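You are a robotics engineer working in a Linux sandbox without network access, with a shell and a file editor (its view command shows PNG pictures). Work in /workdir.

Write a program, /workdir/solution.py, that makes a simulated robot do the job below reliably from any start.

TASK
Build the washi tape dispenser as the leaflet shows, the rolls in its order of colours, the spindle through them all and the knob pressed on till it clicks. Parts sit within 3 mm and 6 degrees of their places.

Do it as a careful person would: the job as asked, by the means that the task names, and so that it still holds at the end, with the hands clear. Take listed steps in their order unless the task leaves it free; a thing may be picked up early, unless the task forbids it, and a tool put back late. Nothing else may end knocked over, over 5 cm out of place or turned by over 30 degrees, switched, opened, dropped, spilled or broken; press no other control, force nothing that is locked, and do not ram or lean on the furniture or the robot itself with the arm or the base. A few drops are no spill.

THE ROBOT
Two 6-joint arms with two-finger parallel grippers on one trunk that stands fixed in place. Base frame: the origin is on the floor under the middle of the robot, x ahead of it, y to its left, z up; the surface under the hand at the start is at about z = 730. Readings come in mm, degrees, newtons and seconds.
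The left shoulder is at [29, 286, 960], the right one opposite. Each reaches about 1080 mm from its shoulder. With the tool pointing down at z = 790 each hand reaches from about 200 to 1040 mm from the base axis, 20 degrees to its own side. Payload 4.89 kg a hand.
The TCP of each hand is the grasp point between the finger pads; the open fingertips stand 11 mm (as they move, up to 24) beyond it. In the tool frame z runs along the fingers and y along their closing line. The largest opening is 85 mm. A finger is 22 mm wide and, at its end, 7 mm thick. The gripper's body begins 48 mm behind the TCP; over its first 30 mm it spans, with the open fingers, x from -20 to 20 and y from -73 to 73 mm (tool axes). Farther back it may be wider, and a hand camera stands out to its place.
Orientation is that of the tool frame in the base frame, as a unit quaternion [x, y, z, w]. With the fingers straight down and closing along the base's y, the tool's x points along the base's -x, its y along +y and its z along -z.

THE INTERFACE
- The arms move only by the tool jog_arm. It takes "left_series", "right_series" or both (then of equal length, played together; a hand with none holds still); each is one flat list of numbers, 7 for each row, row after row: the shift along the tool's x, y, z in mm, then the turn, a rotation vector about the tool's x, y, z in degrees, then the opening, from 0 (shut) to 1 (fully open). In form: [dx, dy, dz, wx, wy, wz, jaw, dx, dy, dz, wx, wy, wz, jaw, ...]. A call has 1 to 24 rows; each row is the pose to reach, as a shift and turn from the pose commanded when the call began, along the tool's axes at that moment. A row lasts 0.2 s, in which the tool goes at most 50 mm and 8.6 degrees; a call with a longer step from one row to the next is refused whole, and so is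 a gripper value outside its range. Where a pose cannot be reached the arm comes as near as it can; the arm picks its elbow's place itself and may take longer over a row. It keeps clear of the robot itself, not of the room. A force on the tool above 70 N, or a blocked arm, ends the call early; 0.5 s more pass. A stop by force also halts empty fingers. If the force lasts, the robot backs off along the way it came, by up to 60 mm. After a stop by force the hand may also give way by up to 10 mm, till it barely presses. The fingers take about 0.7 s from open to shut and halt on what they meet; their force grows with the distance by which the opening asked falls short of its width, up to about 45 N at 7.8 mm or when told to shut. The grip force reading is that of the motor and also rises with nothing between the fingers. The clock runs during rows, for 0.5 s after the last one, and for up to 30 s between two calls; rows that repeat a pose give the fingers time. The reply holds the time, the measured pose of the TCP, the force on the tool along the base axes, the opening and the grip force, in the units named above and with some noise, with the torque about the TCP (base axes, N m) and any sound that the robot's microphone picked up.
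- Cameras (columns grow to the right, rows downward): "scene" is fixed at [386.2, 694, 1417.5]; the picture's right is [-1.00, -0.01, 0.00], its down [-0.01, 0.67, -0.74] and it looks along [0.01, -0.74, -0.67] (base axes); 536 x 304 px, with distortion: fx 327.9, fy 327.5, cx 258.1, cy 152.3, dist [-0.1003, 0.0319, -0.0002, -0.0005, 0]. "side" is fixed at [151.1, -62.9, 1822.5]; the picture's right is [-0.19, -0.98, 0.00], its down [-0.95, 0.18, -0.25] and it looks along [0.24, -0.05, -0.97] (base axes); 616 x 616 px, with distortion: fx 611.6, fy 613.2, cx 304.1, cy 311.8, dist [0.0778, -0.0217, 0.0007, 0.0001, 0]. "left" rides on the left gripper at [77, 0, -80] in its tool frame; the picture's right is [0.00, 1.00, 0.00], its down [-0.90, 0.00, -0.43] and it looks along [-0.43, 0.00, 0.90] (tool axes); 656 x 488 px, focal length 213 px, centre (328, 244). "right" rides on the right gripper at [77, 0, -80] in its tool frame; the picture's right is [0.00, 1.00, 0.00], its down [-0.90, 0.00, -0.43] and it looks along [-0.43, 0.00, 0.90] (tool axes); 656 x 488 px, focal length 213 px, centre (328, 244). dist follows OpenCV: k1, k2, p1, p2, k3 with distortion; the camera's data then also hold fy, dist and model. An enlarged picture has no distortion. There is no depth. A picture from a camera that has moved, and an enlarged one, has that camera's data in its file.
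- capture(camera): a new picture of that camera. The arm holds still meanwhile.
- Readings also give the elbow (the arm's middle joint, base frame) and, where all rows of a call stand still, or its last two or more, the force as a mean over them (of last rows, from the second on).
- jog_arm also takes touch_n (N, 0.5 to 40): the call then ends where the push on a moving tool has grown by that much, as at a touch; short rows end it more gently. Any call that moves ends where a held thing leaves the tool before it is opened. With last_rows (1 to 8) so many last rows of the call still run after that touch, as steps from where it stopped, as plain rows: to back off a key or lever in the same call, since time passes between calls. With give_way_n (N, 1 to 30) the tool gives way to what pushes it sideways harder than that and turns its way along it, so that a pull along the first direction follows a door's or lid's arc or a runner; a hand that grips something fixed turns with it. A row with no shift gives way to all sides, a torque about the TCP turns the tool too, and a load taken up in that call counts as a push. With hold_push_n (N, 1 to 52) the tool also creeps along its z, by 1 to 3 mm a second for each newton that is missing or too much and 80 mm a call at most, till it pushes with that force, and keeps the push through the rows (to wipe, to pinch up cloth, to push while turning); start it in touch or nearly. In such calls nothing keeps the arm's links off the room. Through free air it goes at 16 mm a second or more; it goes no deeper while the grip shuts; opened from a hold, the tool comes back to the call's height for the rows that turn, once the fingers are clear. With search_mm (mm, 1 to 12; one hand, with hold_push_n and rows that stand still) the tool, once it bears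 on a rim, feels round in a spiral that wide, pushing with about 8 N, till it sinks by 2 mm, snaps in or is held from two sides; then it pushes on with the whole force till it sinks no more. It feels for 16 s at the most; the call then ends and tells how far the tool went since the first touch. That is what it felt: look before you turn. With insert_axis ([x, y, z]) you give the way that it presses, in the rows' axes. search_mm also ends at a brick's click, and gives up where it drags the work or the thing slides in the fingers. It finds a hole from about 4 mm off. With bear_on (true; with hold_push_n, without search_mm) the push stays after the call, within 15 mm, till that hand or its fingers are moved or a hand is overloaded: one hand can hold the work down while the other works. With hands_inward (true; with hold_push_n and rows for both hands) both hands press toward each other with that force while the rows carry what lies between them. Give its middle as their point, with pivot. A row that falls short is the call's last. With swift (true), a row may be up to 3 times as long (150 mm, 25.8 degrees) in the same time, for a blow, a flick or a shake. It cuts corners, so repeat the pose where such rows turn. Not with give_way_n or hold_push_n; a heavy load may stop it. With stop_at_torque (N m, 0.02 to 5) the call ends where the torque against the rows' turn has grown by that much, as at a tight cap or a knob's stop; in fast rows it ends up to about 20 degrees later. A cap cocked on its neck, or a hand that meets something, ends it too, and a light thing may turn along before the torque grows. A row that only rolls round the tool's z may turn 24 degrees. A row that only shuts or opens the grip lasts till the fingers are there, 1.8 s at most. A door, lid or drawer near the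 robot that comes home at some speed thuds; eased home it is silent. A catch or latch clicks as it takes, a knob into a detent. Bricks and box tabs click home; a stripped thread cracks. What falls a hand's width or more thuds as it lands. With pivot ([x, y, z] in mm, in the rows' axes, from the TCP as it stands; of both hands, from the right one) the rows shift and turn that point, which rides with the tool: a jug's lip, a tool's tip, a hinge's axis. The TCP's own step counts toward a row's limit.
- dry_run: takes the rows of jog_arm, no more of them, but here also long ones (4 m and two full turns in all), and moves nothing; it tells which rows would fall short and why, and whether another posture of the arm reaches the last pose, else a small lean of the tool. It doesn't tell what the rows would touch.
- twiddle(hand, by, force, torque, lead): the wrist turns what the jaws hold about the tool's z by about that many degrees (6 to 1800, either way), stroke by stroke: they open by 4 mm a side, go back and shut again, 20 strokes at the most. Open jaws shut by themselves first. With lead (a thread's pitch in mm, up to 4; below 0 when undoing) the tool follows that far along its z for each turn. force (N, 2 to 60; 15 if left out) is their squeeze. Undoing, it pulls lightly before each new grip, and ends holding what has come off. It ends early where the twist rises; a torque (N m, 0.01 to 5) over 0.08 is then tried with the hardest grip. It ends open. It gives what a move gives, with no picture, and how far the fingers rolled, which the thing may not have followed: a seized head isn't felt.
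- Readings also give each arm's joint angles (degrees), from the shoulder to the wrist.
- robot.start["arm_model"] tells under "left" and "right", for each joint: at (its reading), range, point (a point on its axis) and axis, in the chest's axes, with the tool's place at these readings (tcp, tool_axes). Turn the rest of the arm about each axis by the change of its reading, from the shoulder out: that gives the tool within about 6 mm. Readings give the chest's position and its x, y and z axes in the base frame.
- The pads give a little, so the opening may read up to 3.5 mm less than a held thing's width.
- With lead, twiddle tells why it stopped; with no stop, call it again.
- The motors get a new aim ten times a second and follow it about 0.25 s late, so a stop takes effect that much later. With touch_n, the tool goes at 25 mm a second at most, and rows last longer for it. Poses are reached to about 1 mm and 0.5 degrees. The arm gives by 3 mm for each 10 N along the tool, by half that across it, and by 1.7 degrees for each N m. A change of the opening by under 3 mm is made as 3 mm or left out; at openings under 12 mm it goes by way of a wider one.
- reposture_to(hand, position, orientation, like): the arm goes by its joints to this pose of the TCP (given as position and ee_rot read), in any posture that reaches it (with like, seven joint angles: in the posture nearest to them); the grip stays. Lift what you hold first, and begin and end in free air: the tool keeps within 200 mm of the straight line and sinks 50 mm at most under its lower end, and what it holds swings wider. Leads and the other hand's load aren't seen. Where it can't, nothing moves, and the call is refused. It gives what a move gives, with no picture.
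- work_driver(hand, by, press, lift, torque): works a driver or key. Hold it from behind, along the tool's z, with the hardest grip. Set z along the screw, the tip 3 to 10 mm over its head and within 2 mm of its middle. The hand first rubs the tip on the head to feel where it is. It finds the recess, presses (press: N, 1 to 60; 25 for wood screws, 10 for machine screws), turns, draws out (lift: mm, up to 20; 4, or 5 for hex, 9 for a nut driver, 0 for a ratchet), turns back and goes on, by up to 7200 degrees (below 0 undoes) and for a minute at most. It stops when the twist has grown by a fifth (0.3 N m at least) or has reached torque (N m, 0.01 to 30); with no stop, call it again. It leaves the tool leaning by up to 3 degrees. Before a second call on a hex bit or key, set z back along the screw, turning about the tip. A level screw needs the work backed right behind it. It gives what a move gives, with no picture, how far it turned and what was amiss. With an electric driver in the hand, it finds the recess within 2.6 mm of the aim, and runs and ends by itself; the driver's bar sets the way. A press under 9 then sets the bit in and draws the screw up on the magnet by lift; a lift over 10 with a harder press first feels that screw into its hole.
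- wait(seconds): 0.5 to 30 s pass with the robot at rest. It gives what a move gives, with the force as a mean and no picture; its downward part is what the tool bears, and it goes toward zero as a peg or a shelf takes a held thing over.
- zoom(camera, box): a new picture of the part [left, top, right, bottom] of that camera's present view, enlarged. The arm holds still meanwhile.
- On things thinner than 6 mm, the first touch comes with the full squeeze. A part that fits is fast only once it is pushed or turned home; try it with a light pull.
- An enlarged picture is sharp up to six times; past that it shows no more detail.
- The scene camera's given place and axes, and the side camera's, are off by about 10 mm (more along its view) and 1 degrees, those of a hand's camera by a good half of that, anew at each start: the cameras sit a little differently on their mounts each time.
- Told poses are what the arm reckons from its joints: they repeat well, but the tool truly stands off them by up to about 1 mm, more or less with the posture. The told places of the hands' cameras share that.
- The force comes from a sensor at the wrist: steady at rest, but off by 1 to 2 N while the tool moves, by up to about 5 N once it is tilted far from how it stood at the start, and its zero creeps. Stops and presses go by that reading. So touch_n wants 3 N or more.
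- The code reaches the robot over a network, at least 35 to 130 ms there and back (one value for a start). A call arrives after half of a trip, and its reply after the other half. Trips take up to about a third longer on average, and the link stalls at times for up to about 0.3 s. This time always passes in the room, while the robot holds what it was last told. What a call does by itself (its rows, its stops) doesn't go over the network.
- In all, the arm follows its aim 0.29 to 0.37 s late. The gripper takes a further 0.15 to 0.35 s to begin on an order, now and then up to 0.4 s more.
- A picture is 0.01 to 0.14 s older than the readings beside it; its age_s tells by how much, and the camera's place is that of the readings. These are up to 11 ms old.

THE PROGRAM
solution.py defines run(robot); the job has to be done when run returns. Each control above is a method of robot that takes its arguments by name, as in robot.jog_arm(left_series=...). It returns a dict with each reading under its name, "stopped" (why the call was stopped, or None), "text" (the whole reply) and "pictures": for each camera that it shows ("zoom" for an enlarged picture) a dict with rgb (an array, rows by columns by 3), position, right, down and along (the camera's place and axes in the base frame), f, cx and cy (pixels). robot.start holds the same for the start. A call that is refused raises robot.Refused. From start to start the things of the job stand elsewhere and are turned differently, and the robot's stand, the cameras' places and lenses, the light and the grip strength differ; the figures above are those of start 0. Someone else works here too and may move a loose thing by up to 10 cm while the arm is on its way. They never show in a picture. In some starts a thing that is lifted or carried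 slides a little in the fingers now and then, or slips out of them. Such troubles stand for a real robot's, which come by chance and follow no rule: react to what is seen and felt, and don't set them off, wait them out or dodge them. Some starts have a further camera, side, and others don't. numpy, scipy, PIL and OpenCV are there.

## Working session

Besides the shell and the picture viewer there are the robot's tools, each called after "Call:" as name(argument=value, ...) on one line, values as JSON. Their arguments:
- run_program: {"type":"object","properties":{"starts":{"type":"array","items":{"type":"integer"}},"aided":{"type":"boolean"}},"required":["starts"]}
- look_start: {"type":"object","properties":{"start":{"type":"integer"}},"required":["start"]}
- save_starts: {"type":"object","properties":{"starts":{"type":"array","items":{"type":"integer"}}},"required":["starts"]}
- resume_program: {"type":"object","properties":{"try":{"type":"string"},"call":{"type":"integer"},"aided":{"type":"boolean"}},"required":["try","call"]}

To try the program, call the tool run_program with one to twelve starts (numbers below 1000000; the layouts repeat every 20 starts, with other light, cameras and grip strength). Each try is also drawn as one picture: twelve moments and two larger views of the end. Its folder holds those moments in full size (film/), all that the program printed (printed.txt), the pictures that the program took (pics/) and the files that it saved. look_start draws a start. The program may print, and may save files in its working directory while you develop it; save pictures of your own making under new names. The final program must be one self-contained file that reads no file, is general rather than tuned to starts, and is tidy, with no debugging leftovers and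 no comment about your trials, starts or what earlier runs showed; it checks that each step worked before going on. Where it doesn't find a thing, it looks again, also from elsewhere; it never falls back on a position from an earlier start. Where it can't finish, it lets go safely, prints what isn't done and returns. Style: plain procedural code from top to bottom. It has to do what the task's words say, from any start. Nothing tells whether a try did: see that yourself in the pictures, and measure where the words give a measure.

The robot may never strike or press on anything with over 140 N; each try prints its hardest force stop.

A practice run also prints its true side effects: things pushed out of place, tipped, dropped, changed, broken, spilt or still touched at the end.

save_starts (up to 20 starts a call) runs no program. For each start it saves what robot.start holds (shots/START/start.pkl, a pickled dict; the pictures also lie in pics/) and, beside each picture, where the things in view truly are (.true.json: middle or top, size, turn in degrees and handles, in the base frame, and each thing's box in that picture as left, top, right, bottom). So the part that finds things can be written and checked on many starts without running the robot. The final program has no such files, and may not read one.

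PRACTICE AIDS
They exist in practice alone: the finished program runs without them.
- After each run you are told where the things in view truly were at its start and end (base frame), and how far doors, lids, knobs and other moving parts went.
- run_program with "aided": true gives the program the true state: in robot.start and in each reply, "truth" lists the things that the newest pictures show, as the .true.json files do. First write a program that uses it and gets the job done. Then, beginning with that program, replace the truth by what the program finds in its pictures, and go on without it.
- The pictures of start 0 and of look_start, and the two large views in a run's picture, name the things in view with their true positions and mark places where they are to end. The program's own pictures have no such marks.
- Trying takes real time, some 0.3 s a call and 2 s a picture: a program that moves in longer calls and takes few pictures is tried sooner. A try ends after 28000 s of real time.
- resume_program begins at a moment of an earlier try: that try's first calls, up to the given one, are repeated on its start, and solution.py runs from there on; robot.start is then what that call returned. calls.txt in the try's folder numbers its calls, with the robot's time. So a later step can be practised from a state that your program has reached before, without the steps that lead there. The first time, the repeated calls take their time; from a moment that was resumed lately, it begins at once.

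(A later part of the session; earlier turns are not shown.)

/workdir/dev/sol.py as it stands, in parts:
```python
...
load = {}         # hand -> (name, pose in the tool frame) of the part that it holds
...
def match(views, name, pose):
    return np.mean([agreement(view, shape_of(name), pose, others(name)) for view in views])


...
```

Call:
run_program(starts=[29,30,31,32,34,35,37,39])

```text
start 29: the program ran to its end; ended at 821 s after 533 calls; force stops 0; side effects: none; picture: runs/020_start29/film.png
truly, at the start (base frame, mm): white cheek middle [370.0, 200.0, 766.0], turned 0.0 degrees; white cheek middle [290.0, 200.0, 766.0], turned 0.0 degrees; pink washi roll middle [340.0, -266.0, 745.0], turned -122.0 degrees; orange washi roll middle [456.0, -181.0, 745.0], turned -78.0 degrees; yellow washi roll middle [231.0, -249.0, 745.0], turned 94.0 degrees; green washi roll middle [300.0, -381.0, 745.0], turned 161.0 degrees; teal washi roll middle [241.0, -142.0, 745.0], turned -60.0 degrees; blue washi roll middle [430.0, -258.0, 745.0], turned 68.0 degrees; purple washi roll middle [397.0, -368.0, 745.0], turned 113.0 degrees; wooden spindle middle [495.0, -16.0, 756.0], turned -84.0 degrees; gold front bar middle [287.0, 302.0, 744.0], turned 175.0 degrees; wooden back rail middle [505.0, 225.0, 751.0], turned -90.0 degrees; red end knob middle [274.0, 110.0, 746.0], turned -124.0 degrees; blue ribbon reel middle [595.0, -515.0, 739.0], turned -90.0 degrees; red ribbon reel middle [500.0, -520.0, 739.0], turned -90.0 degrees; shut green tin middle [607.0, 475.0, 740.0], turned -85.0 degrees
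truly, at the end (base frame, mm): white cheek middle [365.0, -97.0, 774.0], turned 90.0 degrees; white cheek middle [365.0, 56.0, 774.0], turned 90.0 degrees; pink washi roll middle [365.0, 38.0, 779.0], turned -180.0 degrees; orange washi roll middle [365.0, 18.0, 779.0], turned -180.0 degrees; yellow washi roll middle [365.0, -1.0, 779.0], turned 0.0 degrees; green washi roll middle [365.0, -21.0, 779.0], turned 180.0 degrees; teal washi roll middle [365.0, -39.0, 779.0], turned -180.0 degrees; blue washi roll middle [365.0, -59.0, 779.0], turned 0.0 degrees; purple washi roll middle [365.0, -79.0, 779.0], turned 0.0 degrees; wooden spindle middle [365.0, -24.0, 779.0], turned 0.0 degrees; gold front bar middle [332.0, -21.0, 792.0], turned 90.0 degrees; wooden back rail middle [398.0, -21.0, 792.0], turned -90.0 degrees; red end knob middle [365.0, 68.0, 779.0], turned 0.0 degrees; shut purple tin middle [500.0, 480.0, 740.0], turned -78.0 degrees; red ribbon reel middle [500.0, -520.0, 739.0], turned -90.0 degrees; blue ribbon reel middle [595.0, -515.0, 739.0], turned -90.0 degrees
534 s: the fingers did not get hold of the purple
550 s: the purple slipped out of the fingers
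The dispenser is built.
end 820.6

start 30: the program ran to its end; ended at 746 s after 519 calls; force stops 0; side effects: none; picture: runs/020_start30/film.png
truly, at the start (base frame, mm): white cheek middle [370.0, 250.0, 766.0], turned 0.0 degrees; white cheek middle [290.0, 250.0, 766.0], turned 0.0 degrees; pink washi roll middle [219.0, -230.0, 744.0], turned 98.0 degrees; orange washi roll middle [509.0, -311.0, 745.0], turned 81.0 degrees; yellow washi roll middle [239.0, -360.0, 745.0], turned 58.0 degrees; green washi roll middle [370.0, -320.0, 745.0], turned -17.0 degrees; teal washi roll middle [522.0, -113.0, 745.0], turned -24.0 degrees; blue washi roll middle [459.0, -157.0, 745.0], turned -94.0 degrees; purple washi roll middle [366.0, -240.0, 745.0], turned 77.0 degrees; wooden spindle middle [495.0, 34.0, 756.0], turned -85.0 degrees; gold front bar middle [455.0, 275.0, 751.0], turned -90.0 degrees; wooden back rail middle [334.0, 417.0, 744.0], turned 63.0 degrees; red end knob middle [450.0, 414.0, 746.0], turned 18.0 degrees; shut green tin middle [607.0, 525.0, 740.0], turned -85.0 degrees; shut purple tin middle [500.0, 530.0, 740.0], turned -78.0 degrees; blue ribbon reel middle [595.0, -465.0, 739.0], turned -90.0 degrees
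truly, at the end (base frame, mm): white cheek middle [366.0, -46.0, 774.0], turned 90.0 degrees; white cheek middle [365.0, 106.0, 774.0], turned 90.0 degrees; pink washi roll middle [365.0, 88.0, 779.0], turned 0.0 degrees; orange washi roll middle [365.0, 69.0, 779.0], turned 0.0 degrees; yellow washi roll middle [365.0, 49.0, 779.0], turned 0.0 degrees; green washi roll middle [365.0, 30.0, 779.0], turned 0.0 degrees; teal washi roll middle [365.0, 11.0, 779.0], turned 0.0 degrees; blue washi roll middle [365.0, -8.0, 779.0], turned -180.0 degrees; purple washi roll middle [365.0, -28.0, 779.0], turned 0.0 degrees; wooden spindle middle [365.0, 27.0, 779.0], turned -180.0 degrees; gold front bar middle [332.0, 31.0, 792.0], turned -90.0 degrees; wooden back rail middle [398.0, 30.0, 792.0], turned 90.0 degrees; red end knob middle [365.0, 119.0, 779.0], turned 0.0 degrees; shut purple tin middle [500.0, 530.0, 740.0], turned -78.0 degrees; red ribbon reel middle [500.0, -470.0, 739.0], turned -90.0 degrees; blue ribbon reel middle [595.0, -465.0, 739.0], turned -90.0 degrees
The dispenser is built.
end 746.0

start 31: the program ran to its end; ended at 829 s after 533 calls; force stops 0; side effects: none; picture: runs/020_start31/film.png
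truly, at the start (base frame, mm): white cheek middle [470.0, 150.0, 766.0], turned 0.0 degrees; white cheek middle [390.0, 150.0, 766.0], turned 0.0 degrees; pink washi roll middle [530.0, -286.0, 745.0], turned 51.0 degrees; orange washi roll middle [350.0, -483.0, 742.0], turned 27.0 degrees; yellow washi roll middle [345.0, -221.0, 745.0], turned 119.0 degrees; green washi roll middle [320.0, -395.0, 744.0], turned 159.0 degrees; teal washi roll middle [500.0, -469.0, 745.0], turned 57.0 degrees; blue washi roll middle [624.0, -395.0, 745.0], turned -70.0 degrees; purple washi roll middle [314.0, -131.0, 743.0], turned -25.0 degrees; wooden spindle middle [595.0, -66.0, 756.0], turned -82.0 degrees; gold front bar middle [319.0, 111.0, 743.0], turned -68.0 degrees; wooden back rail middle [530.0, 309.0, 744.0], turned -36.0 degrees; red end knob middle [507.0, 171.0, 746.0], turned 9.0 degrees; red ribbon reel middle [600.0, -570.0, 739.0], turned -90.0 degrees; blue ribbon reel middle [695.0, -565.0, 739.0], turned -90.0 degrees; white ribbon reel middle [652.0, -632.0, 739.0], turned -90.0 degrees
truly, at the end (base frame, mm): white cheek middle [465.0, -146.0, 774.0], turned 90.0 degrees; white cheek middle [466.0, 6.0, 774.0], turned 90.0 degrees; pink washi roll middle [466.0, -12.0, 779.0], turned 0.0 degrees; orange washi roll middle [465.0, -31.0, 779.0], turned 180.0 degrees; yellow washi roll middle [465.0, -50.0, 779.0], turned 0.0 degrees; green washi roll middle [465.0, -70.0, 779.0], turned 180.0 degrees; teal washi roll middle [465.0, -89.0, 779.0], turned 0.0 degrees; blue washi roll middle [465.0, -109.0, 779.0], turned 0.0 degrees; purple washi roll middle [465.0, -128.0, 779.0], turned 0.0 degrees; wooden spindle middle [465.0, -74.0, 779.0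], turned 0.0 degrees; gold front bar middle [433.0, -69.0, 792.0], turned -90.0 degrees; wooden back rail middle [498.0, -70.0, 792.0], turned -90.0 degrees; red end knob middle [466.0, 18.0, 779.0], turned 180.0 degrees; shut purple tin middle [600.0, 430.0, 740.0], turned -78.0 degrees; red ribbon reel middle [600.0, -570.0, 739.0], turned -90.0 degrees; blue ribbon reel middle [695.0, -565.0, 739.0], turned -90.0 degrees
The dispenser is built.
end 828.7

start 32: the program ran to its end; ended at 811 s after 543 calls; force stops 0; side effects: none; picture: runs/020_start32/film.png
truly, at the start (base frame, mm): white cheek middle [470.0, 50.0, 766.0], turned 0.0 degrees; white cheek middle [390.0, 50.0, 766.0], turned 0.0 degrees; pink washi roll middle [488.0, -316.0, 745.0], turned -38.0 degrees; orange washi roll middle [373.0, -123.0, 745.0], turned -117.0 degrees; yellow washi roll middle [315.0, -364.0, 743.0], turned -26.0 degrees; green washi roll middle [368.0, -574.0, 744.0], turned -177.0 degrees; teal washi roll middle [384.0, -447.0, 745.0], turned 30.0 degrees; blue washi roll middle [618.0, -391.0, 745.0], turned 134.0 degrees; purple washi roll middle [335.0, -282.0, 745.0], turned 119.0 degrees; wooden spindle middle [595.0, -166.0, 756.0], turned -84.0 degrees; gold front bar middle [342.0, 202.0, 744.0], turned -87.0 degrees; wooden back rail middle [494.0, 239.0, 743.0], turned 108.0 degrees; red end knob middle [395.0, 160.0, 746.0], turned 29.0 degrees; red ribbon reel middle [600.0, -670.0, 739.0], turned -90.0 degrees; shut purple tin middle [600.0, 330.0, 740.0], turned -78.0 degrees; shut green tin middle [707.0, 325.0, 740.0], turned -85.0 degrees
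truly, at the end (base frame, mm): white cheek middle [465.0, -247.0, 774.0], turned 90.0 degrees; white cheek middle [465.0, -94.0, 774.0], turned 90.0 degrees; pink washi roll middle [465.0, -112.0, 779.0], turned -180.0 degrees; orange washi roll middle [465.0, -132.0, 779.0], turned -180.0 degrees; yellow washi roll middle [466.0, -151.0, 779.0], turned 0.0 degrees; green washi roll middle [466.0, -170.0, 779.0], turned 0.0 degrees; teal washi roll middle [466.0, -189.0, 779.0], turned 0.0 degrees; blue washi roll middle [466.0, -209.0, 779.0], turned -180.0 degrees; purple washi roll middle [466.0, -228.0, 779.0], turned 0.0 degrees; wooden spindle middle [465.0, -174.0, 779.0], turned 0.0 degrees; gold front bar middle [432.0, -171.0, 792.0], turned -90.0 degrees; wooden back rail middle [498.0, -171.0, 792.0], turned -90.0 degrees; red end knob middle [465.0, -82.0, 779.0], turned -180.0 degrees; shut purple tin middle [600.0, 330.0, 740.0], turned -78.0 degrees; red ribbon reel middle [600.0, -670.0, 739.0], turned -90.0 degrees; blue ribbon reel middle [695.0, -665.0, 739.0], turned -90.0 degrees
394 s: the teal is no longer where it was
The dispenser is built.
end 810.8

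start 34: the program ran to its end; ended at 828 s after 545 calls; force stops 0; side effects: none; picture: runs/020_start34/film.png
truly, at the start (base frame, mm): white cheek middle [470.0, 150.0, 766.0], turned 0.0 degrees; white cheek middle [390.0, 150.0, 766.0], turned 0.0 degrees; pink washi roll middle [459.0, -477.0, 744.0], turned 45.0 degrees; orange washi roll middle [383.0, -450.0, 745.0], turned 162.0 degrees; yellow washi roll middle [374.0, -186.0, 745.0], turned -13.0 degrees; green washi roll middle [609.0, -312.0, 745.0], turned -95.0 degrees; teal washi roll middle [574.0, -452.0, 745.0], turned 100.0 degrees; blue washi roll middle [314.0, -281.0, 743.0], turned 179.0 degrees; purple washi roll middle [483.0, -234.0, 745.0], turned -150.0 degrees; wooden spindle middle [595.0, -66.0, 756.0], turned -86.0 degrees; gold front bar middle [555.0, 175.0, 751.0], turned -90.0 degrees; wooden back rail middle [617.0, 278.0, 748.0], turned 73.0 degrees; red end knob middle [374.0, 279.0, 746.0], turned 69.0 degrees; dispenser base middle [465.0, -70.0, 752.0], turned -90.0 degrees; green project board middle [485.0, -70.0, 738.0], turned -90.0 degrees; dispenser leaflet middle [818.0, -46.0, 863.0], turned -100.0 degrees
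truly, at the end (base frame, mm): white cheek middle [465.0, -146.0, 774.0], turned 90.0 degrees; white cheek middle [466.0, 6.0, 774.0], turned 90.0 degrees; pink washi roll middle [465.0, -11.0, 779.0], turned 180.0 degrees; orange washi roll middle [465.0, -31.0, 779.0], turned 180.0 degrees; yellow washi roll middle [465.0, -50.0, 779.0], turned 0.0 degrees; green washi roll middle [465.0, -69.0, 779.0], turned 180.0 degrees; teal washi roll middle [465.0, -89.0, 779.0], turned 180.0 degrees; blue washi roll middle [465.0, -108.0, 779.0], turned 180.0 degrees; purple washi roll middle [465.0, -128.0, 779.0], turned 180.0 degrees; wooden spindle middle [466.0, -73.0, 779.0], turned 180.0 degrees; gold front bar middle [432.0, -70.0, 792.0], turned -90.0 degrees; wooden back rail middle [498.0, -69.0, 792.0], turned -90.0 degrees; red end knob middle [466.0, 19.0, 779.0], turned 180.0 degrees; shut purple tin middle [600.0, 430.0, 740.0], turned -78.0 degrees; red ribbon reel middle [600.0, -570.0, 739.0], turned -90.0 degrees; blue ribbon reel middle [695.0, -565.0, 739.0], turned -90.0 degrees
344 s: the green is no longer where it was
The dispenser is built.
end 828.3

start 35: the program ran to its end; ended at 776 s after 536 calls; force stops 0; side effects: none; picture: runs/020_start35/film.png
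truly, at the start (base frame, mm): white cheek middle [370.0, 100.0, 766.0], turned 0.0 degrees; white cheek middle [290.0, 100.0, 766.0], turned 0.0 degrees; pink washi roll middle [391.0, -459.0, 745.0], turned 179.0 degrees; orange washi roll middle [468.0, -269.0, 745.0], turned 138.0 degrees; yellow washi roll middle [261.0, -470.0, 745.0], turned 144.0 degrees; green washi roll middle [476.0, -390.0, 745.0], turned 104.0 degrees; teal washi roll middle [253.0, -197.0, 745.0], turned 29.0 degrees; blue washi roll middle [306.0, -369.0, 745.0], turned -176.0 degrees; purple washi roll middle [441.0, -526.0, 744.0], turned -56.0 degrees; wooden spindle middle [495.0, -116.0, 756.0], turned -85.0 degrees; gold front bar middle [455.0, 125.0, 751.0], turned -90.0 degrees; wooden back rail middle [505.0, 125.0, 751.0], turned -90.0 degrees; red end knob middle [450.0, 279.0, 746.0], turned 100.0 degrees; dispenser leaflet middle [691.0, -120.0, 863.0], turned -91.0 degrees; blue ribbon reel middle [595.0, -615.0, 739.0], turned -90.0 degrees; red ribbon reel middle [500.0, -620.0, 739.0], turned -90.0 degrees
truly, at the end (base frame, mm): white cheek middle [366.0, -197.0, 774.0], turned 90.0 degrees; white cheek middle [366.0, -44.0, 774.0], turned 90.0 degrees; pink washi roll middle [366.0, -62.0, 779.0], turned 180.0 degrees; orange washi roll middle [365.0, -82.0, 779.0], turned 180.0 degrees; yellow washi roll middle [365.0, -101.0, 779.0], turned 180.0 degrees; green washi roll middle [365.0, -120.0, 779.0], turned 180.0 degrees; teal washi roll middle [365.0, -139.0, 779.0], turned 0.0 degrees; blue washi roll middle [365.0, -159.0, 779.0], turned 180.0 degrees; purple washi roll middle [365.0, -179.0, 779.0], turned 0.0 degrees; wooden spindle middle [366.0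, -123.0, 779.0], turned 180.0 degrees; gold front bar middle [333.0, -120.0, 792.0], turned -90.0 degrees; wooden back rail middle [399.0, -121.0, 792.0], turned 90.0 degrees; red end knob middle [366.0, -31.0, 779.0], turned 0.0 degrees; shut purple tin middle [500.0, 380.0, 740.0], turned -78.0 degrees; red ribbon reel middle [500.0, -620.0, 739.0], turned -90.0 degrees; blue ribbon reel middle [595.0, -615.0, 739.0], turned -90.0 degrees
278 s: the fingers did not get hold of the yellow
The dispenser is built.
end 775.6

start 37: the program ran to its end; ended at 797 s after 525 calls; force stops 0; side effects: none; picture: runs/020_start37/film.png
truly, at the start (base frame, mm): white cheek middle [420.0, 150.0, 766.0], turned 0.0 degrees; white cheek middle [340.0, 150.0, 766.0], turned 0.0 degrees; pink washi roll middle [277.0, -308.0, 745.0], turned 160.0 degrees; orange washi roll middle [389.0, -286.0, 745.0], turned 148.0 degrees; yellow washi roll middle [408.0, -477.0, 744.0], turned 158.0 degrees; green washi roll middle [495.0, -434.0, 745.0], turned 130.0 degrees; teal washi roll middle [272.0, 15.0, 745.0], turned -49.0 degrees; blue washi roll middle [511.0, -230.0, 745.0], turned -7.0 degrees; purple washi roll middle [322.0, -153.0, 745.0], turned 126.0 degrees; wooden spindle middle [545.0, -66.0, 756.0], turned -86.0 degrees; gold front bar middle [517.0, 231.0, 751.0], turned 82.0 degrees; wooden back rail middle [568.0, 192.0, 749.0], turned 95.0 degrees; red end knob middle [370.0, 314.0, 746.0], turned -25.0 degrees; dispenser leaflet middle [763.0, -109.0, 863.0], turned -105.0 degrees; blue ribbon reel middle [645.0, -565.0, 739.0], turned -90.0 degrees; green project board middle [435.0, -70.0, 738.0], turned -90.0 degrees
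truly, at the end (base frame, mm): white cheek middle [415.0, -146.0, 774.0], turned 90.0 degrees; white cheek middle [415.0, 6.0, 774.0], turned 90.0 degrees; pink washi roll middle [415.0, -12.0, 779.0], turned -180.0 degrees; orange washi roll middle [415.0, -31.0, 779.0], turned -180.0 degrees; yellow washi roll middle [415.0, -51.0, 779.0], turned 180.0 degrees; green washi roll middle [415.0, -70.0, 779.0], turned -180.0 degrees; teal washi roll middle [415.0, -90.0, 779.0], turned 0.0 degrees; blue washi roll middle [415.0, -108.0, 779.0], turned 0.0 degrees; purple washi roll middle [415.0, -128.0, 779.0], turned -180.0 degrees; wooden spindle middle [415.0, -74.0, 779.0], turned 180.0 degrees; gold front bar middle [382.0, -71.0, 792.0], turned -90.0 degrees; wooden back rail middle [448.0, -71.0, 792.0], turned 90.0 degrees; red end knob middle [416.0, 18.0, 779.0], turned 0.0 degrees; shut purple tin middle [550.0, 430.0, 740.0], turned -78.0 degrees; red ribbon reel middle [550.0, -570.0, 739.0], turned -90.0 degrees; blue ribbon reel middle [645.0, -565.0, 739.0], turned -90.0 degrees
The dispenser is built.
end 797.2

start 39: the program ran to its end; ended at 781 s after 527 calls; force stops 0; side effects: none; picture: runs/020_start39/film.png
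truly, at the start (base frame, mm): white cheek middle [670.0, 200.0, 766.0], turned 0.0 degrees; white cheek middle [590.0, 200.0, 766.0], turned 0.0 degrees; pink washi roll middle [560.0, -416.0, 745.0], turned -61.0 degrees; orange washi roll middle [821.0, -352.0, 745.0], turned -155.0 degrees; yellow washi roll middle [561.0, -130.0, 745.0], turned 16.0 degrees; green washi roll middle [832.0, -200.0, 745.0], turned -28.0 degrees; teal washi roll middle [662.0, -285.0, 745.0], turned 42.0 degrees; blue washi roll middle [512.0, -213.0, 742.0], turned 151.0 degrees; purple washi roll middle [546.0, 4.0, 745.0], turned -122.0 degrees; wooden spindle middle [795.0, -16.0, 756.0], turned -87.0 degrees; gold front bar middle [760.0, 235.0, 751.0], turned -80.0 degrees; wooden back rail middle [805.0, 225.0, 751.0], turned -90.0 degrees; red end knob middle [580.0, 376.0, 746.0], turned -118.0 degrees; dispenser base middle [665.0, -20.0, 752.0], turned -90.0 degrees; green project board middle [685.0, -20.0, 738.0], turned -90.0 degrees
truly, at the end (base frame, mm): white cheek middle [665.0, -97.0, 774.0], turned 90.0 degrees; white cheek middle [666.0, 56.0, 774.0], turned 90.0 degrees; pink washi roll middle [666.0, 38.0, 779.0], turned 0.0 degrees; orange washi roll middle [666.0, 18.0, 779.0], turned 180.0 degrees; yellow washi roll middle [665.0, 0.0, 779.0], turned 0.0 degrees; green washi roll middle [665.0, -20.0, 779.0], turned 0.0 degrees; teal washi roll middle [665.0, -39.0, 779.0], turned 0.0 degrees; blue washi roll middle [665.0, -58.0, 779.0], turned 180.0 degrees; purple washi roll middle [665.0, -78.0, 779.0], turned 180.0 degrees; wooden spindle middle [665.0, -23.0, 779.0], turned 0.0 degrees; gold front bar middle [632.0, -20.0, 792.0], turned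 -91.0 degrees; wooden back rail middle [698.0, -21.0, 792.0], turned -91.0 degrees; red end knob middle [666.0, 69.0, 779.0], turned 0.0 degrees; shut purple tin middle [800.0, 480.0, 740.0], turned -78.0 degrees; red ribbon reel middle [800.0, -520.0, 739.0], turned -90.0 degrees; white ribbon reel middle [852.0, -582.0, 739.0], turned -90.0 degrees
400 s: the teal is no longer where it was
The dispenser is built.
end 781.5
```

```bash
cd /workdir; cp solution.py /workdir/dev/good_020.py; for d in runs/020_*; do echo "== $d"; grep -E "held spindle|fed|pushed|knob on|review" $d/trace.txt | cut -c1-150 | grep -v pushed; grep -E "lower" $d/trace.txt | awk '{ if ($0 ~ / -?[01]\.[268] \[/) print}' | cut -c1-50 | tr '\n' ';'; echo; done
```

```text
== runs/020_start29
  review {'left cheek': 0.38, 'right cheek': 0.81, 'pink': 0.52, 'orange': 0.47, 'yellow': 0.54, 'green': 0.55, 'teal': 0.66, 'blue': 0.65, 'purple': 
  held spindle 0.84 [ 0. -1. -0.] [49.6 -0.3 44.4] [48.3  0.  43.8]
  fed 0 1 0.0 [ 0.3 -0.8 -1.4]
  knob on 0 0 1.8 [-0.5  1.4 -0.1] [ 0.7 -0.5  1.4]
  review {'spindle': 0.59, 'knob': 0.98, 'rail': 0.99, 'bar': 1.0}
  lower green 0.6 [-0.3 -0.2  5.2] [0.5 0.2 0.5];  lower green -0.6 [ 0.1 -0.3 -2.2] [-0.2 -0.1  0.;  lower purple 0.6 [ 0.2 -0.6  5.7] [ 0.5 -0.3  1.;  lower purple -0.6 [ 0.  -0.7 -1.8] [1.  0.4 0.9];
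== runs/020_start30
  review {'left cheek': 0.37, 'right cheek': 0.81, 'pink': 0.54, 'orange': 0.46, 'yellow': 0.62, 'green': 0.51, 'teal': 0.68, 'blue': 0.72, 'purple': 
  held spindle 0.83 [ 0.   1.1 -0. ] [48.6 -0.  43.4] [49.3  0.  43.6]
  fed 0 1 0.0 [ 0.1 -1.  -0.1]
  knob on 0 0 2.5 [ 0.3  0.4 -0. ] [-0.2 -0.4  0.5]
  review {'spindle': 0.35, 'knob': 0.92, 'rail': 0.77, 'bar': 1.0}
  lower yellow 0.6 [ 0.2 -0.5  6.5] [ 0.2 -0.6  0.;  lower yellow -0.6 [ 0.1 -0.1 -1.8] [ 0.7 -0.2  0;  lower purple 0.6 [-0.1 -0.1  6.3] [ 0.3 -0.4  0.;  lower purple -0.6 [-0.2  0.3 -1.8] [ 0.5 -0.6  0;
== runs/020_start31
  review {'left cheek': 0.37, 'right cheek': 0.84, 'pink': 0.52, 'orange': 0.49, 'yellow': 0.57, 'green': 0.64, 'teal': 0.69, 'blue': 0.76, 'purple': 
  held spindle 0.85 [-0.  -0.1  0.1] [48.2 -0.  44.1] [48.3  0.  44.5]
  fed 0 1 0.0 [-0.6 -2.6 -1.9]
  knob on 0 0 2.3 [0.3 1.2 0.2] [-0.6  2.3  2.5]
  review {'spindle': 0.66, 'knob': 0.95, 'rail': 1.0, 'bar': 1.0}
  lower orange 0.6 [-0.1 -0.5  4.8] [-0.4 -0.2  0.;  lower orange -0.6 [-0.2 -0.1 -2.5] [-0.3  0.1  3;  lower green 0.6 [ 0.5 -0.3  5.7] [-0.6 -0.5 -0.3;  lower green -0.6 [ 0.1 -0.1 -2.5] [-0.2 -0.8  0.;  lower blue 0.6 [ 0.  -0.1  5.3] [-0.1 -0.5  0.3];  lower blue -0.6 [ 0.4 -0.3  5.3] [-0.5  0.   0.1;  lower blue 1.2 [-0.1 -0.1  5.4] [-0.6 -0.1  0.6];  lower blue -1.2 [ 0.2 -0.3 -2.7] [-0.4 -0.5  0.4;
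== runs/020_start32
  review {'left cheek': 0.46, 'right cheek': 0.87, 'pink': 0.53, 'orange': 0.62, 'yellow': 0.71, 'green': 0.67, 'teal': 0.78, 'blue': 0.72, 'purple': 
  held spindle 0.84 [ 0.   0.1 -0.1] [48.4  0.3 44.2] [48.7 -0.  43.8]
  fed 0 1 0.0 [ 0.5 -1.5 -1.3]
  knob on 0 0 9.5 [0.1 7.4 0.5] [-3.2  0.2  0.7]
  knob on 0 1.5 10.0 [-0.3  9.   0.4] [-3.2  0.3  0.8]
  knob on 0 -1.5 1.7 [-0.1  1.  -0.1] [-3.  -0.3  0.4]
  review {'spindle': 0.4, 'knob': 0.96, 'rail': 1.0, 'bar': 1.0}
  lower teal 0.6 [-0.2 -0.3  5.2] [-1.1  0.   1.4];  lower teal -0.6 [-0.1 -0.1 -2.5] [-0.3  0.   1.3;  lower purple 0.6 [ 0.2 -0.   5.5] [-0.7  0.1  0.;  lower purple -0.6 [-0.1 -0.1 -2.9] [ 0.1 -1.9  2;
== runs/020_start34
  review {'left cheek': 0.33, 'right cheek': 0.83, 'pink': 0.52, 'orange': 0.57, 'yellow': 0.59, 'green': 0.57, 'teal': 0.69, 'blue': 0.81, 'purple': 
  held spindle 0.87 [ 0.   0.2 -0. ] [48.8  0.2 44. ] [49.2  0.  44. ]
  fed 0 1 0.0 [-0.9 -0.5 -1.3]
  knob on 0 0 1.6 [-0.2  0.5 -0.2] [-0.8 -3.  -1.4]
  review {'spindle': 0.56, 'knob': 0.94, 'rail': 0.99, 'bar': 1.0}
  lower teal 0.6 [ 0.1 -0.1  6. ] [-0.3  0.1  1.3];  lower teal -0.6 [-0.2  0.1 -1.6] [-0.6 -0.3  1. ;  lower purple 0.6 [ 0.2 -0.1  5.8] [-1.3  0.1  0.;  lower purple -0.6 [ 0.1 -0.4 -1.8] [-0.5  0.2  0;
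== runs/020_start35
  review {'left cheek': 0.44, 'right cheek': 0.81, 'pink': 0.58, 'orange': 0.56, 'yellow': 0.72, 'green': 0.64, 'teal': 0.76, 'blue': 0.78, 'purple': 
  held spindle 0.82 [-0.  -0.6  0.1] [48.5 -0.3 43.7] [48.1  0.  44.2]
  fed 0 1 0.0 [ 0.2  0.2 -1.6]
  knob on 0 0 3.7 [-0.2  2.8 -0.1] [-0.5 -1.2  1.5]
  review {'spindle': 0.56, 'knob': 0.96, 'rail': 0.65, 'bar': 1.0}
  lower pink 0.6 [ 0.2 -0.4 -1.8] [ 0.4  0.3 -0.7];  lower green 0.6 [ 0.1 -0.5  6.2] [ 0.1 -0.4  0.2;  lower green -0.6 [ 0.1 -0.2 -2. ] [0.5 0.4 0.3];  lower purple 0.6 [-0.  -0.4  5.9] [-0.1  0.3  0.;  lower purple -0.6 [ 0.1 -0.2 -1.6] [ 0.5 -0.7  0;
== runs/020_start37
  review {'left cheek': 0.49, 'right cheek': 0.86, 'pink': 0.62, 'orange': 0.61, 'yellow': 0.7, 'green': 0.67, 'teal': 0.77, 'blue': 0.77, 'purple': 0
  held spindle 0.86 [-0.1 -0.2  0.1] [48.3 -0.4 44.7] [48.3  0.  44.1]
  fed 0 1 0.0 [-2.4 -0.6  1.4]
  knob on 0 0 2.3 [ 0.4  1.5 -0.7] [ 0.4  0.  -2.9]
  review {'spindle': 0.45, 'knob': 0.94, 'rail': 0.99, 'bar': 1.0}
  lower green 0.6 [-0.3  0.   5.4] [0.  0.2 0.2];  lower green -0.6 [ 0.  -0.2 -2.1] [ 0.1  0.1 -0.;  lower teal 0.6 [ 0.2 -0.   6.1] [-0.2 -0.2 -0.2];  lower teal -0.6 [-0.1 -0.3 -1.7] [ 0.9  0.5 -0.3;  lower purple 0.6 [ 0.2 -0.3  5.9] [-0.1  0.2  0.;  lower purple -0.6 [ 0.   0.1 -1.6] [-0.5 -0.1  0;
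== runs/020_start39
  review {'left cheek': 0.41, 'right cheek': 0.9, 'pink': 0.5, 'orange': 0.6, 'yellow': 0.45, 'green': 0.54, 'teal': 0.73, 'blue': 0.8, 'purple': 0.58
  held spindle 0.88 [-0.   0.2  0.1] [49.4 -0.3 43. ] [49.1  0.  43.6]
  fed 0 1 0.0 [-0.5 -0.1 -1.7]
  knob on 0 0 2.8 [0.3 1.2 0.4] [ 1.9 -0.3 -3.3]
  review {'spindle': 0.5, 'knob': 0.91, 'rail': 0.98, 'bar': 1.0}
  lower green 0.6 [0.4 0.2 5.7] [-0.3 -0.2  0.4];  lower green -0.6 [-0.1 -0.1 -2.3] [-0.1 -0.1  0.;  lower purple 0.6 [ 0.2 -0.   5.6] [0.4 0.5 0.2];  lower purple -0.6 [ 0.  -0.1 -2.1] [0.5 0.6 0.1];
```

View /workdir/runs/020_start29/film.png

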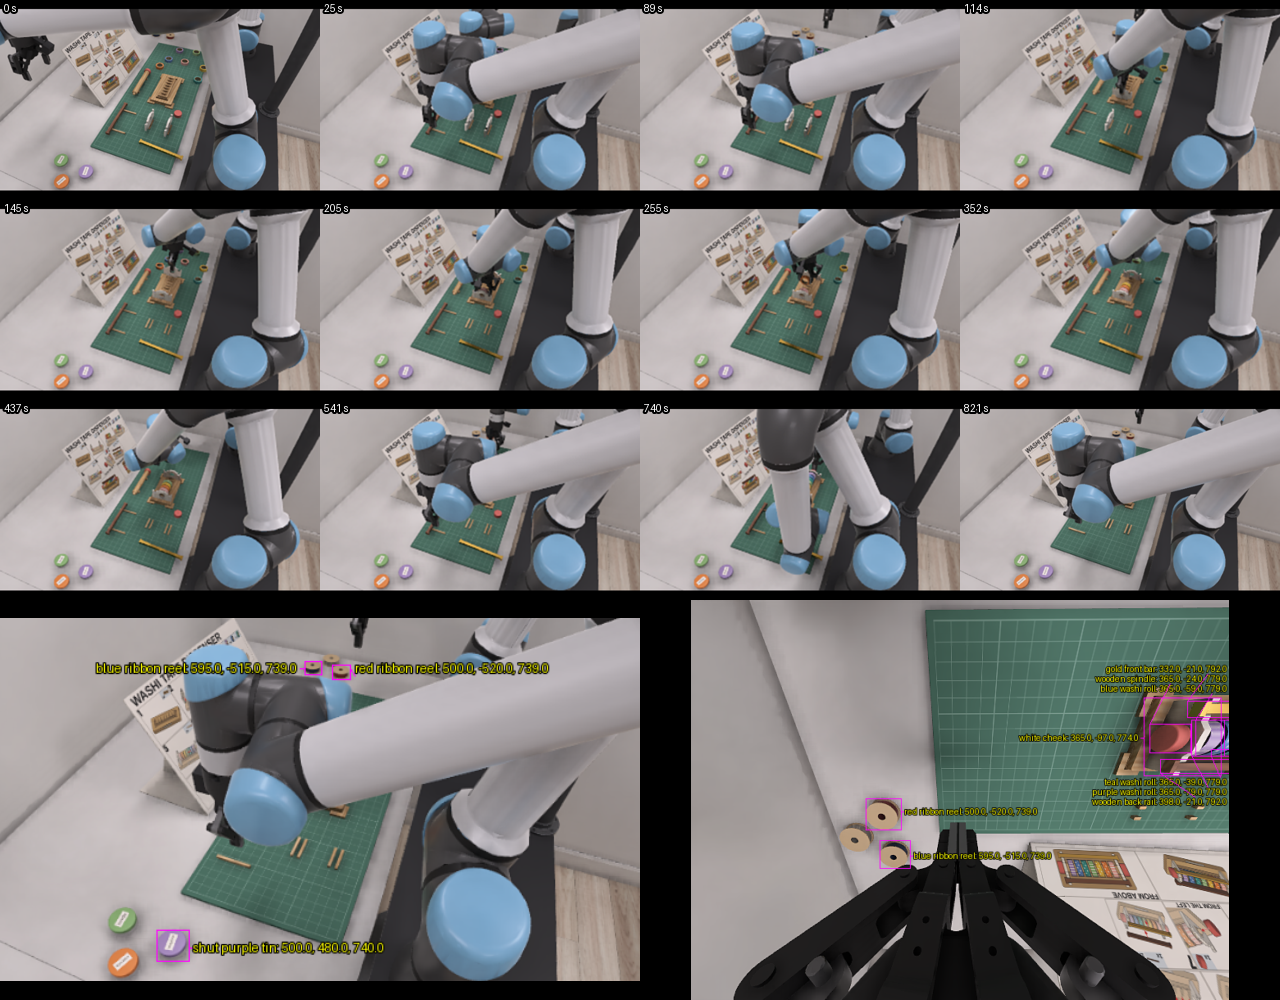

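```bash
cd /workdir; python3 - <<'E'
import glob,re,collections,pickle,numpy as np
S=collections.defaultdict(lambda:collections.defaultdict(list))
for f in glob.glob('runs/0[12][089]_*/trace.txt'):
    for l in open(f):
        m=re.match(r'  lower (\w+(?: cheek)?) (\S+) \[(.*?)\]',l)
        if m:
            e=[float(x) for x in m[3].split()]; y=float(m[2])+e[1]
            if e[2]<9 or 'cheek' in m[1]: S[m[1]][e[2]<3].append(round(y,1))
for k,v in S.items(): print(k,'ok',sorted(v[True]),'\n    fail',sorted(v[False])[:30])
E
python3 - <<'E'
import pickle,glob,numpy as np,collections
D=collections.defaultdict(list)
for f in glob.glob('/workdir/runs/01[89]_*/log.pkl'):
    L=pickle.load(open(f,'rb')); T={}
    for n,k,r in L:
        for t in r.get('truth',[]): T[t['name']]=t
    if 'wooden spindle' in T and abs(T['wooden spindle']['centre'][2]-779)<1.5:
        b=T['dispenser base']['centre']
        for n,t in T.items():
            if 'washi' in n: D[n].append(t['centre'][1]-b[1])
for n,v in D.items(): print(n,np.round(np.mean(v),2),v)
E
```

```text
left cheek ok [-0.6, -0.4, -0.2, -0.1, -0.1, -0.1, 0.0, 0.0, 0.1, 0.1, 0.1, 0.1, 0.2, 0.2, 0.2] 
    fail [-1.7, -1.6, -1.2, -1.1, -0.9, -0.9, -0.8, -0.7, -0.7, -0.4, -0.3, -0.2, -0.1, -0.1, 0.0, 0.1, 0.1, 0.2, 0.2, 0.3, 0.4, 0.4, 0.5, 0.7, 0.7, 0.9, 1.1, 1.5, 1.6, 1.6]
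right cheek ok [-0.4, -0.2, -0.2, -0.1, -0.1, 0.0, 0.0, 0.0, 0.0, 0.0, 0.1, 0.1, 0.1, 0.2, 0.4] 
    fail [-1.9, -1.8, -1.8, -1.7, -1.7, -1.7, -1.6, -1.5, -1.4, -1.2, -1.2, -0.8, -0.7, -0.6, -0.6, -0.6, -0.5, -0.5, -0.3, -0.3, -0.3, -0.3, -0.3, -0.2, -0.2, -0.2, -0.2, -0.2, 0.0, 0.1]
pink ok [-0.5, -0.4, -0.3, -0.3, -0.3, -0.2, -0.2, -0.1, -0.1, -0.1, -0.1, 0.0, 0.0, 0.1, 0.1, 0.2, 0.2, 0.2, 0.2, 0.4, 0.5, 0.7] 
    fail [-0.6]
orange ok [-1.3, -0.7, -0.5, -0.4, -0.4, -0.3, -0.3, -0.2, -0.2, -0.2, -0.1, 0.0, 0.0, 0.0, 0.0, 0.0, 0.1, 0.1, 0.2, 0.2, 0.2, 0.6] 
    fail [-1.5, -0.8, -0.6, -0.2, -0.1, 0.1, 0.3, 0.4, 1.1, 1.4, 1.4]
yellow ok [-0.9, -0.9, -0.8, -0.7, -0.7, -0.4, -0.4, -0.3, -0.3, -0.2, -0.2, -0.2, -0.2, -0.1, -0.1, -0.1, -0.1, -0.1, 0.0, 0.0, 0.1, 0.2] 
    fail [-0.1, 0.1, 0.1, 0.2, 0.2, 0.5, 0.6, 0.8]
green ok [-0.9, -0.9, -0.8, -0.8, -0.8, -0.7, -0.7, -0.7, -0.6, -0.6, -0.5, -0.5, -0.4, -0.2, -0.2, -0.2, -0.1, -0.1, -0.1, -0.1, 0.1, 0.1] 
    fail [-0.2, 0.0, 0.0, 0.1, 0.1, 0.2, 0.3, 0.3, 0.3, 0.3, 0.4, 0.4, 0.4, 0.5, 0.6, 0.6, 0.8, 0.8, 1.0, 1.0]
teal ok [-0.9, -0.7, -0.7, -0.7, -0.6, -0.5, -0.5, -0.5, -0.5, -0.4, -0.3, -0.2, -0.1, -0.1, -0.1, -0.1, -0.1, 0.0, 0.0, 0.1, 0.1] 
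    fail [-0.4, -0.2, 0.0, 0.1, 0.3, 0.5, 0.5, 0.6]
blue ok [-1.5, -1.3, -1.0, -1.0, -0.9, -0.8, -0.7, -0.5, -0.4, -0.4, -0.4, -0.3, -0.3, -0.1, -0.1, -0.1, -0.1, 0.0, 0.0, 0.0, 0.1] 
    fail [-0.9, -0.1, 0.0, 0.0, 0.0, 0.1, 0.1, 0.2, 0.3, 0.4, 0.4, 0.4, 0.4, 0.5, 0.6, 0.6, 0.9, 1.1]
purple ok [-1.3, -1.0, -0.8, -0.7, -0.7, -0.6, -0.5, -0.5, -0.5, -0.5, -0.5, -0.5, -0.4, -0.4, -0.3, -0.3, -0.3, -0.3, -0.2, -0.1, 0.1] 
    fail [-0.3, -0.2, -0.1, 0.0, 0.0, 0.0, 0.1, 0.1, 0.2, 0.2, 0.2, 0.2, 0.3, 0.3, 0.3, 0.3, 0.4, 0.5, 0.5, 0.6, 0.6, 0.7]
rail ok [-0.7, -0.5, -0.4, -0.3, -0.2, -0.1, -0.1, -0.1, -0.1, -0.1, 0.0, 0.0, 0.1, 0.1, 0.3, 0.4, 0.5] 
    fail [-0.3, 0.3]
bar ok [-0.4, -0.3, -0.3, -0.2, -0.2, -0.1, -0.1, -0.1, -0.1, 0.0, 0.0, 0.0, 0.2, 0.2, 0.4, 0.4] 
    fail []
pink washi roll 58.08 [58.0, 58.0, 58.0, 58.0, 58.0, 58.0, 58.0, 58.0, 58.0, 58.0, 58.0, 59.0]
orange washi roll 38.92 [38.0, 39.0, 39.0, 39.0, 39.0, 39.0, 39.0, 39.0, 40.0, 39.0, 38.0, 39.0]
yellow washi roll 19.58 [20.0, 20.0, 19.0, 20.0, 19.0, 19.0, 20.0, 20.0, 20.0, 19.0, 19.0, 20.0]
green washi roll 0.17 [0.0, 0.0, 0.0, 1.0, -1.0, 0.0, 0.0, 0.0, 1.0, 0.0, 0.0, 1.0]
teal washi roll -19.17 [-19.0, -19.0, -19.0, -19.0, -19.0, -20.0, -20.0, -19.0, -19.0, -19.0, -19.0, -19.0]
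blue washi roll -38.58 [-38.0, -39.0, -38.0, -38.0, -39.0, -39.0, -38.0, -39.0, -38.0, -40.0, -39.0, -38.0]
purple washi roll -57.83 [-58.0, -58.0, -58.0, -57.0, -58.0, -58.0, -58.0, -58.0, -57.0, -58.0, -58.0, -58.0]
```

```bash
cd /workdir; python3 - <<'E'
import json,glob
for f in sorted(glob.glob('shots/[0-3]/pics/*side.true.json'))[:2]:
    d=json.load(open(f)); d=d if isinstance(d,list) else list(d.values())[0]
    for t in d[:14]: print({k:v for k,v in t.items() if k!='box'})
    break
E
grep -h "hover \(pink\|orange\|yellow\|green\|teal\|blue\|purple\)" runs/020_*/trace.txt | awk '{gsub(/[\[\]]/," "); if ($8<2) printf "%s ", $6}'; echo; grep -h -B1 "base" runs/020_*/trace.txt | grep -E "held (pink|orange|yellow|green|teal|blue|purple)" | head -20 | cut -c1-90
```

```text
745.6 746.2 745.7 746. 745.8 745.8 745.5 745.5 746.3 745.8 746. 745.5 745.7 745.5 745.6 745.4 745.7 745.3 745.3 746.2 745.1 745.6 746.1 745.7 745.9 745.9 745.6 745.5 745.1 745.8 745.8 746.2 745.6 745.2 746.3 745.6 745.3 745.7 745.6 746. 745.5 745.6 745.5 745.8 745.9 746. 745.5 
  held pink 0.75 [0. 1. 0.] [-0.3 -0.4 15.3] [ 1.2  0.2 13.2]
  held orange 0.84 [0.  1.2 0. ] [ 0.2 -0.6 15.7] [ 1.5 -0.3 13.7]
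  held yellow 0.84 [-0.   1.3 -0. ] [ 0.8 -0.5 15.1] [ 2.2 -0.1 13.2]
  held green 0.80 [0.  0.8 0. ] [ 0.5 -0.6 15.3] [ 1.9 -0.2 13.6]
  held green 0.80 [0.  2.2 0.1] [ 0.2 -0.5 15.1] [ 0.5 -0.6 15.3]
  held green 0.77 [0.  1.8 0.1] [-0.1 -0.3 14.8] [ 0.2 -0.5 15.1]
  held teal 0.82 [0.  0.9 0. ] [ 0.3 -0.3 15.9] [ 1.8 -0.5 14.4]
  held blue 0.85 [0.  1.3 0. ] [-0.1 -0.2 15.1] [ 1.5  0.3 13.3]
  held purple 0.82 [ 0.   1.  -0.1] [-0.4 -0.4 15.1] [ 1.1  0.1 13. ]
  held purple 0.82 [ 0.   0.6 -0. ] [-0.6 -0.5 15.2] [-0.4 -0.4 15.1]
  held purple 0.82 [0.  0.4 0. ] [-1.  -0.4 14.9] [-0.6 -0.5 15.2]
  held pink 0.80 [ 0.   1.  -0.1] [ 0.1  0.1 15.1] [ 1.5  0.1 13.1]
  held orange 0.85 [0. 1. 0.] [-0.2 -0.  15. ] [ 2.   0.  13.7]
  held yellow 0.84 [0.  1.  0.1] [-0.6 -0.1 14.7] [ 1.1  0.1 13. ]
  held yellow 0.84 [0.  0.8 0.1] [-0.8 -0.4 14.5] [-0.6 -0.1 14.7]
  held yellow 0.85 [-0.   2.3  0.1] [-0.8 -0.2 14. ] [-0.8 -0.4 14.5]
  held green 0.81 [0.  0.8 0. ] [ 0.3 -0.1 14.3] [ 1.7 -0.1 13.2]
  held teal 0.86 [-0.   1.1  0. ] [ 0.4 -0.1 15. ] [ 1.8 -0.4 14. ]
  held blue 0.88 [-0.   1.2 -0. ] [ 0.5 -0.3 15.1] [ 2.   0.1 13.2]
  held purple 0.82 [-0.   0.9 -0. ] [ 0.  -0.3 14.9] [ 1.4 -0.1 13.3]Traceback (most recent call last):
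  File "<stdin>", line 4, in <module>
TypeError: 'float' object is not subscriptable
```

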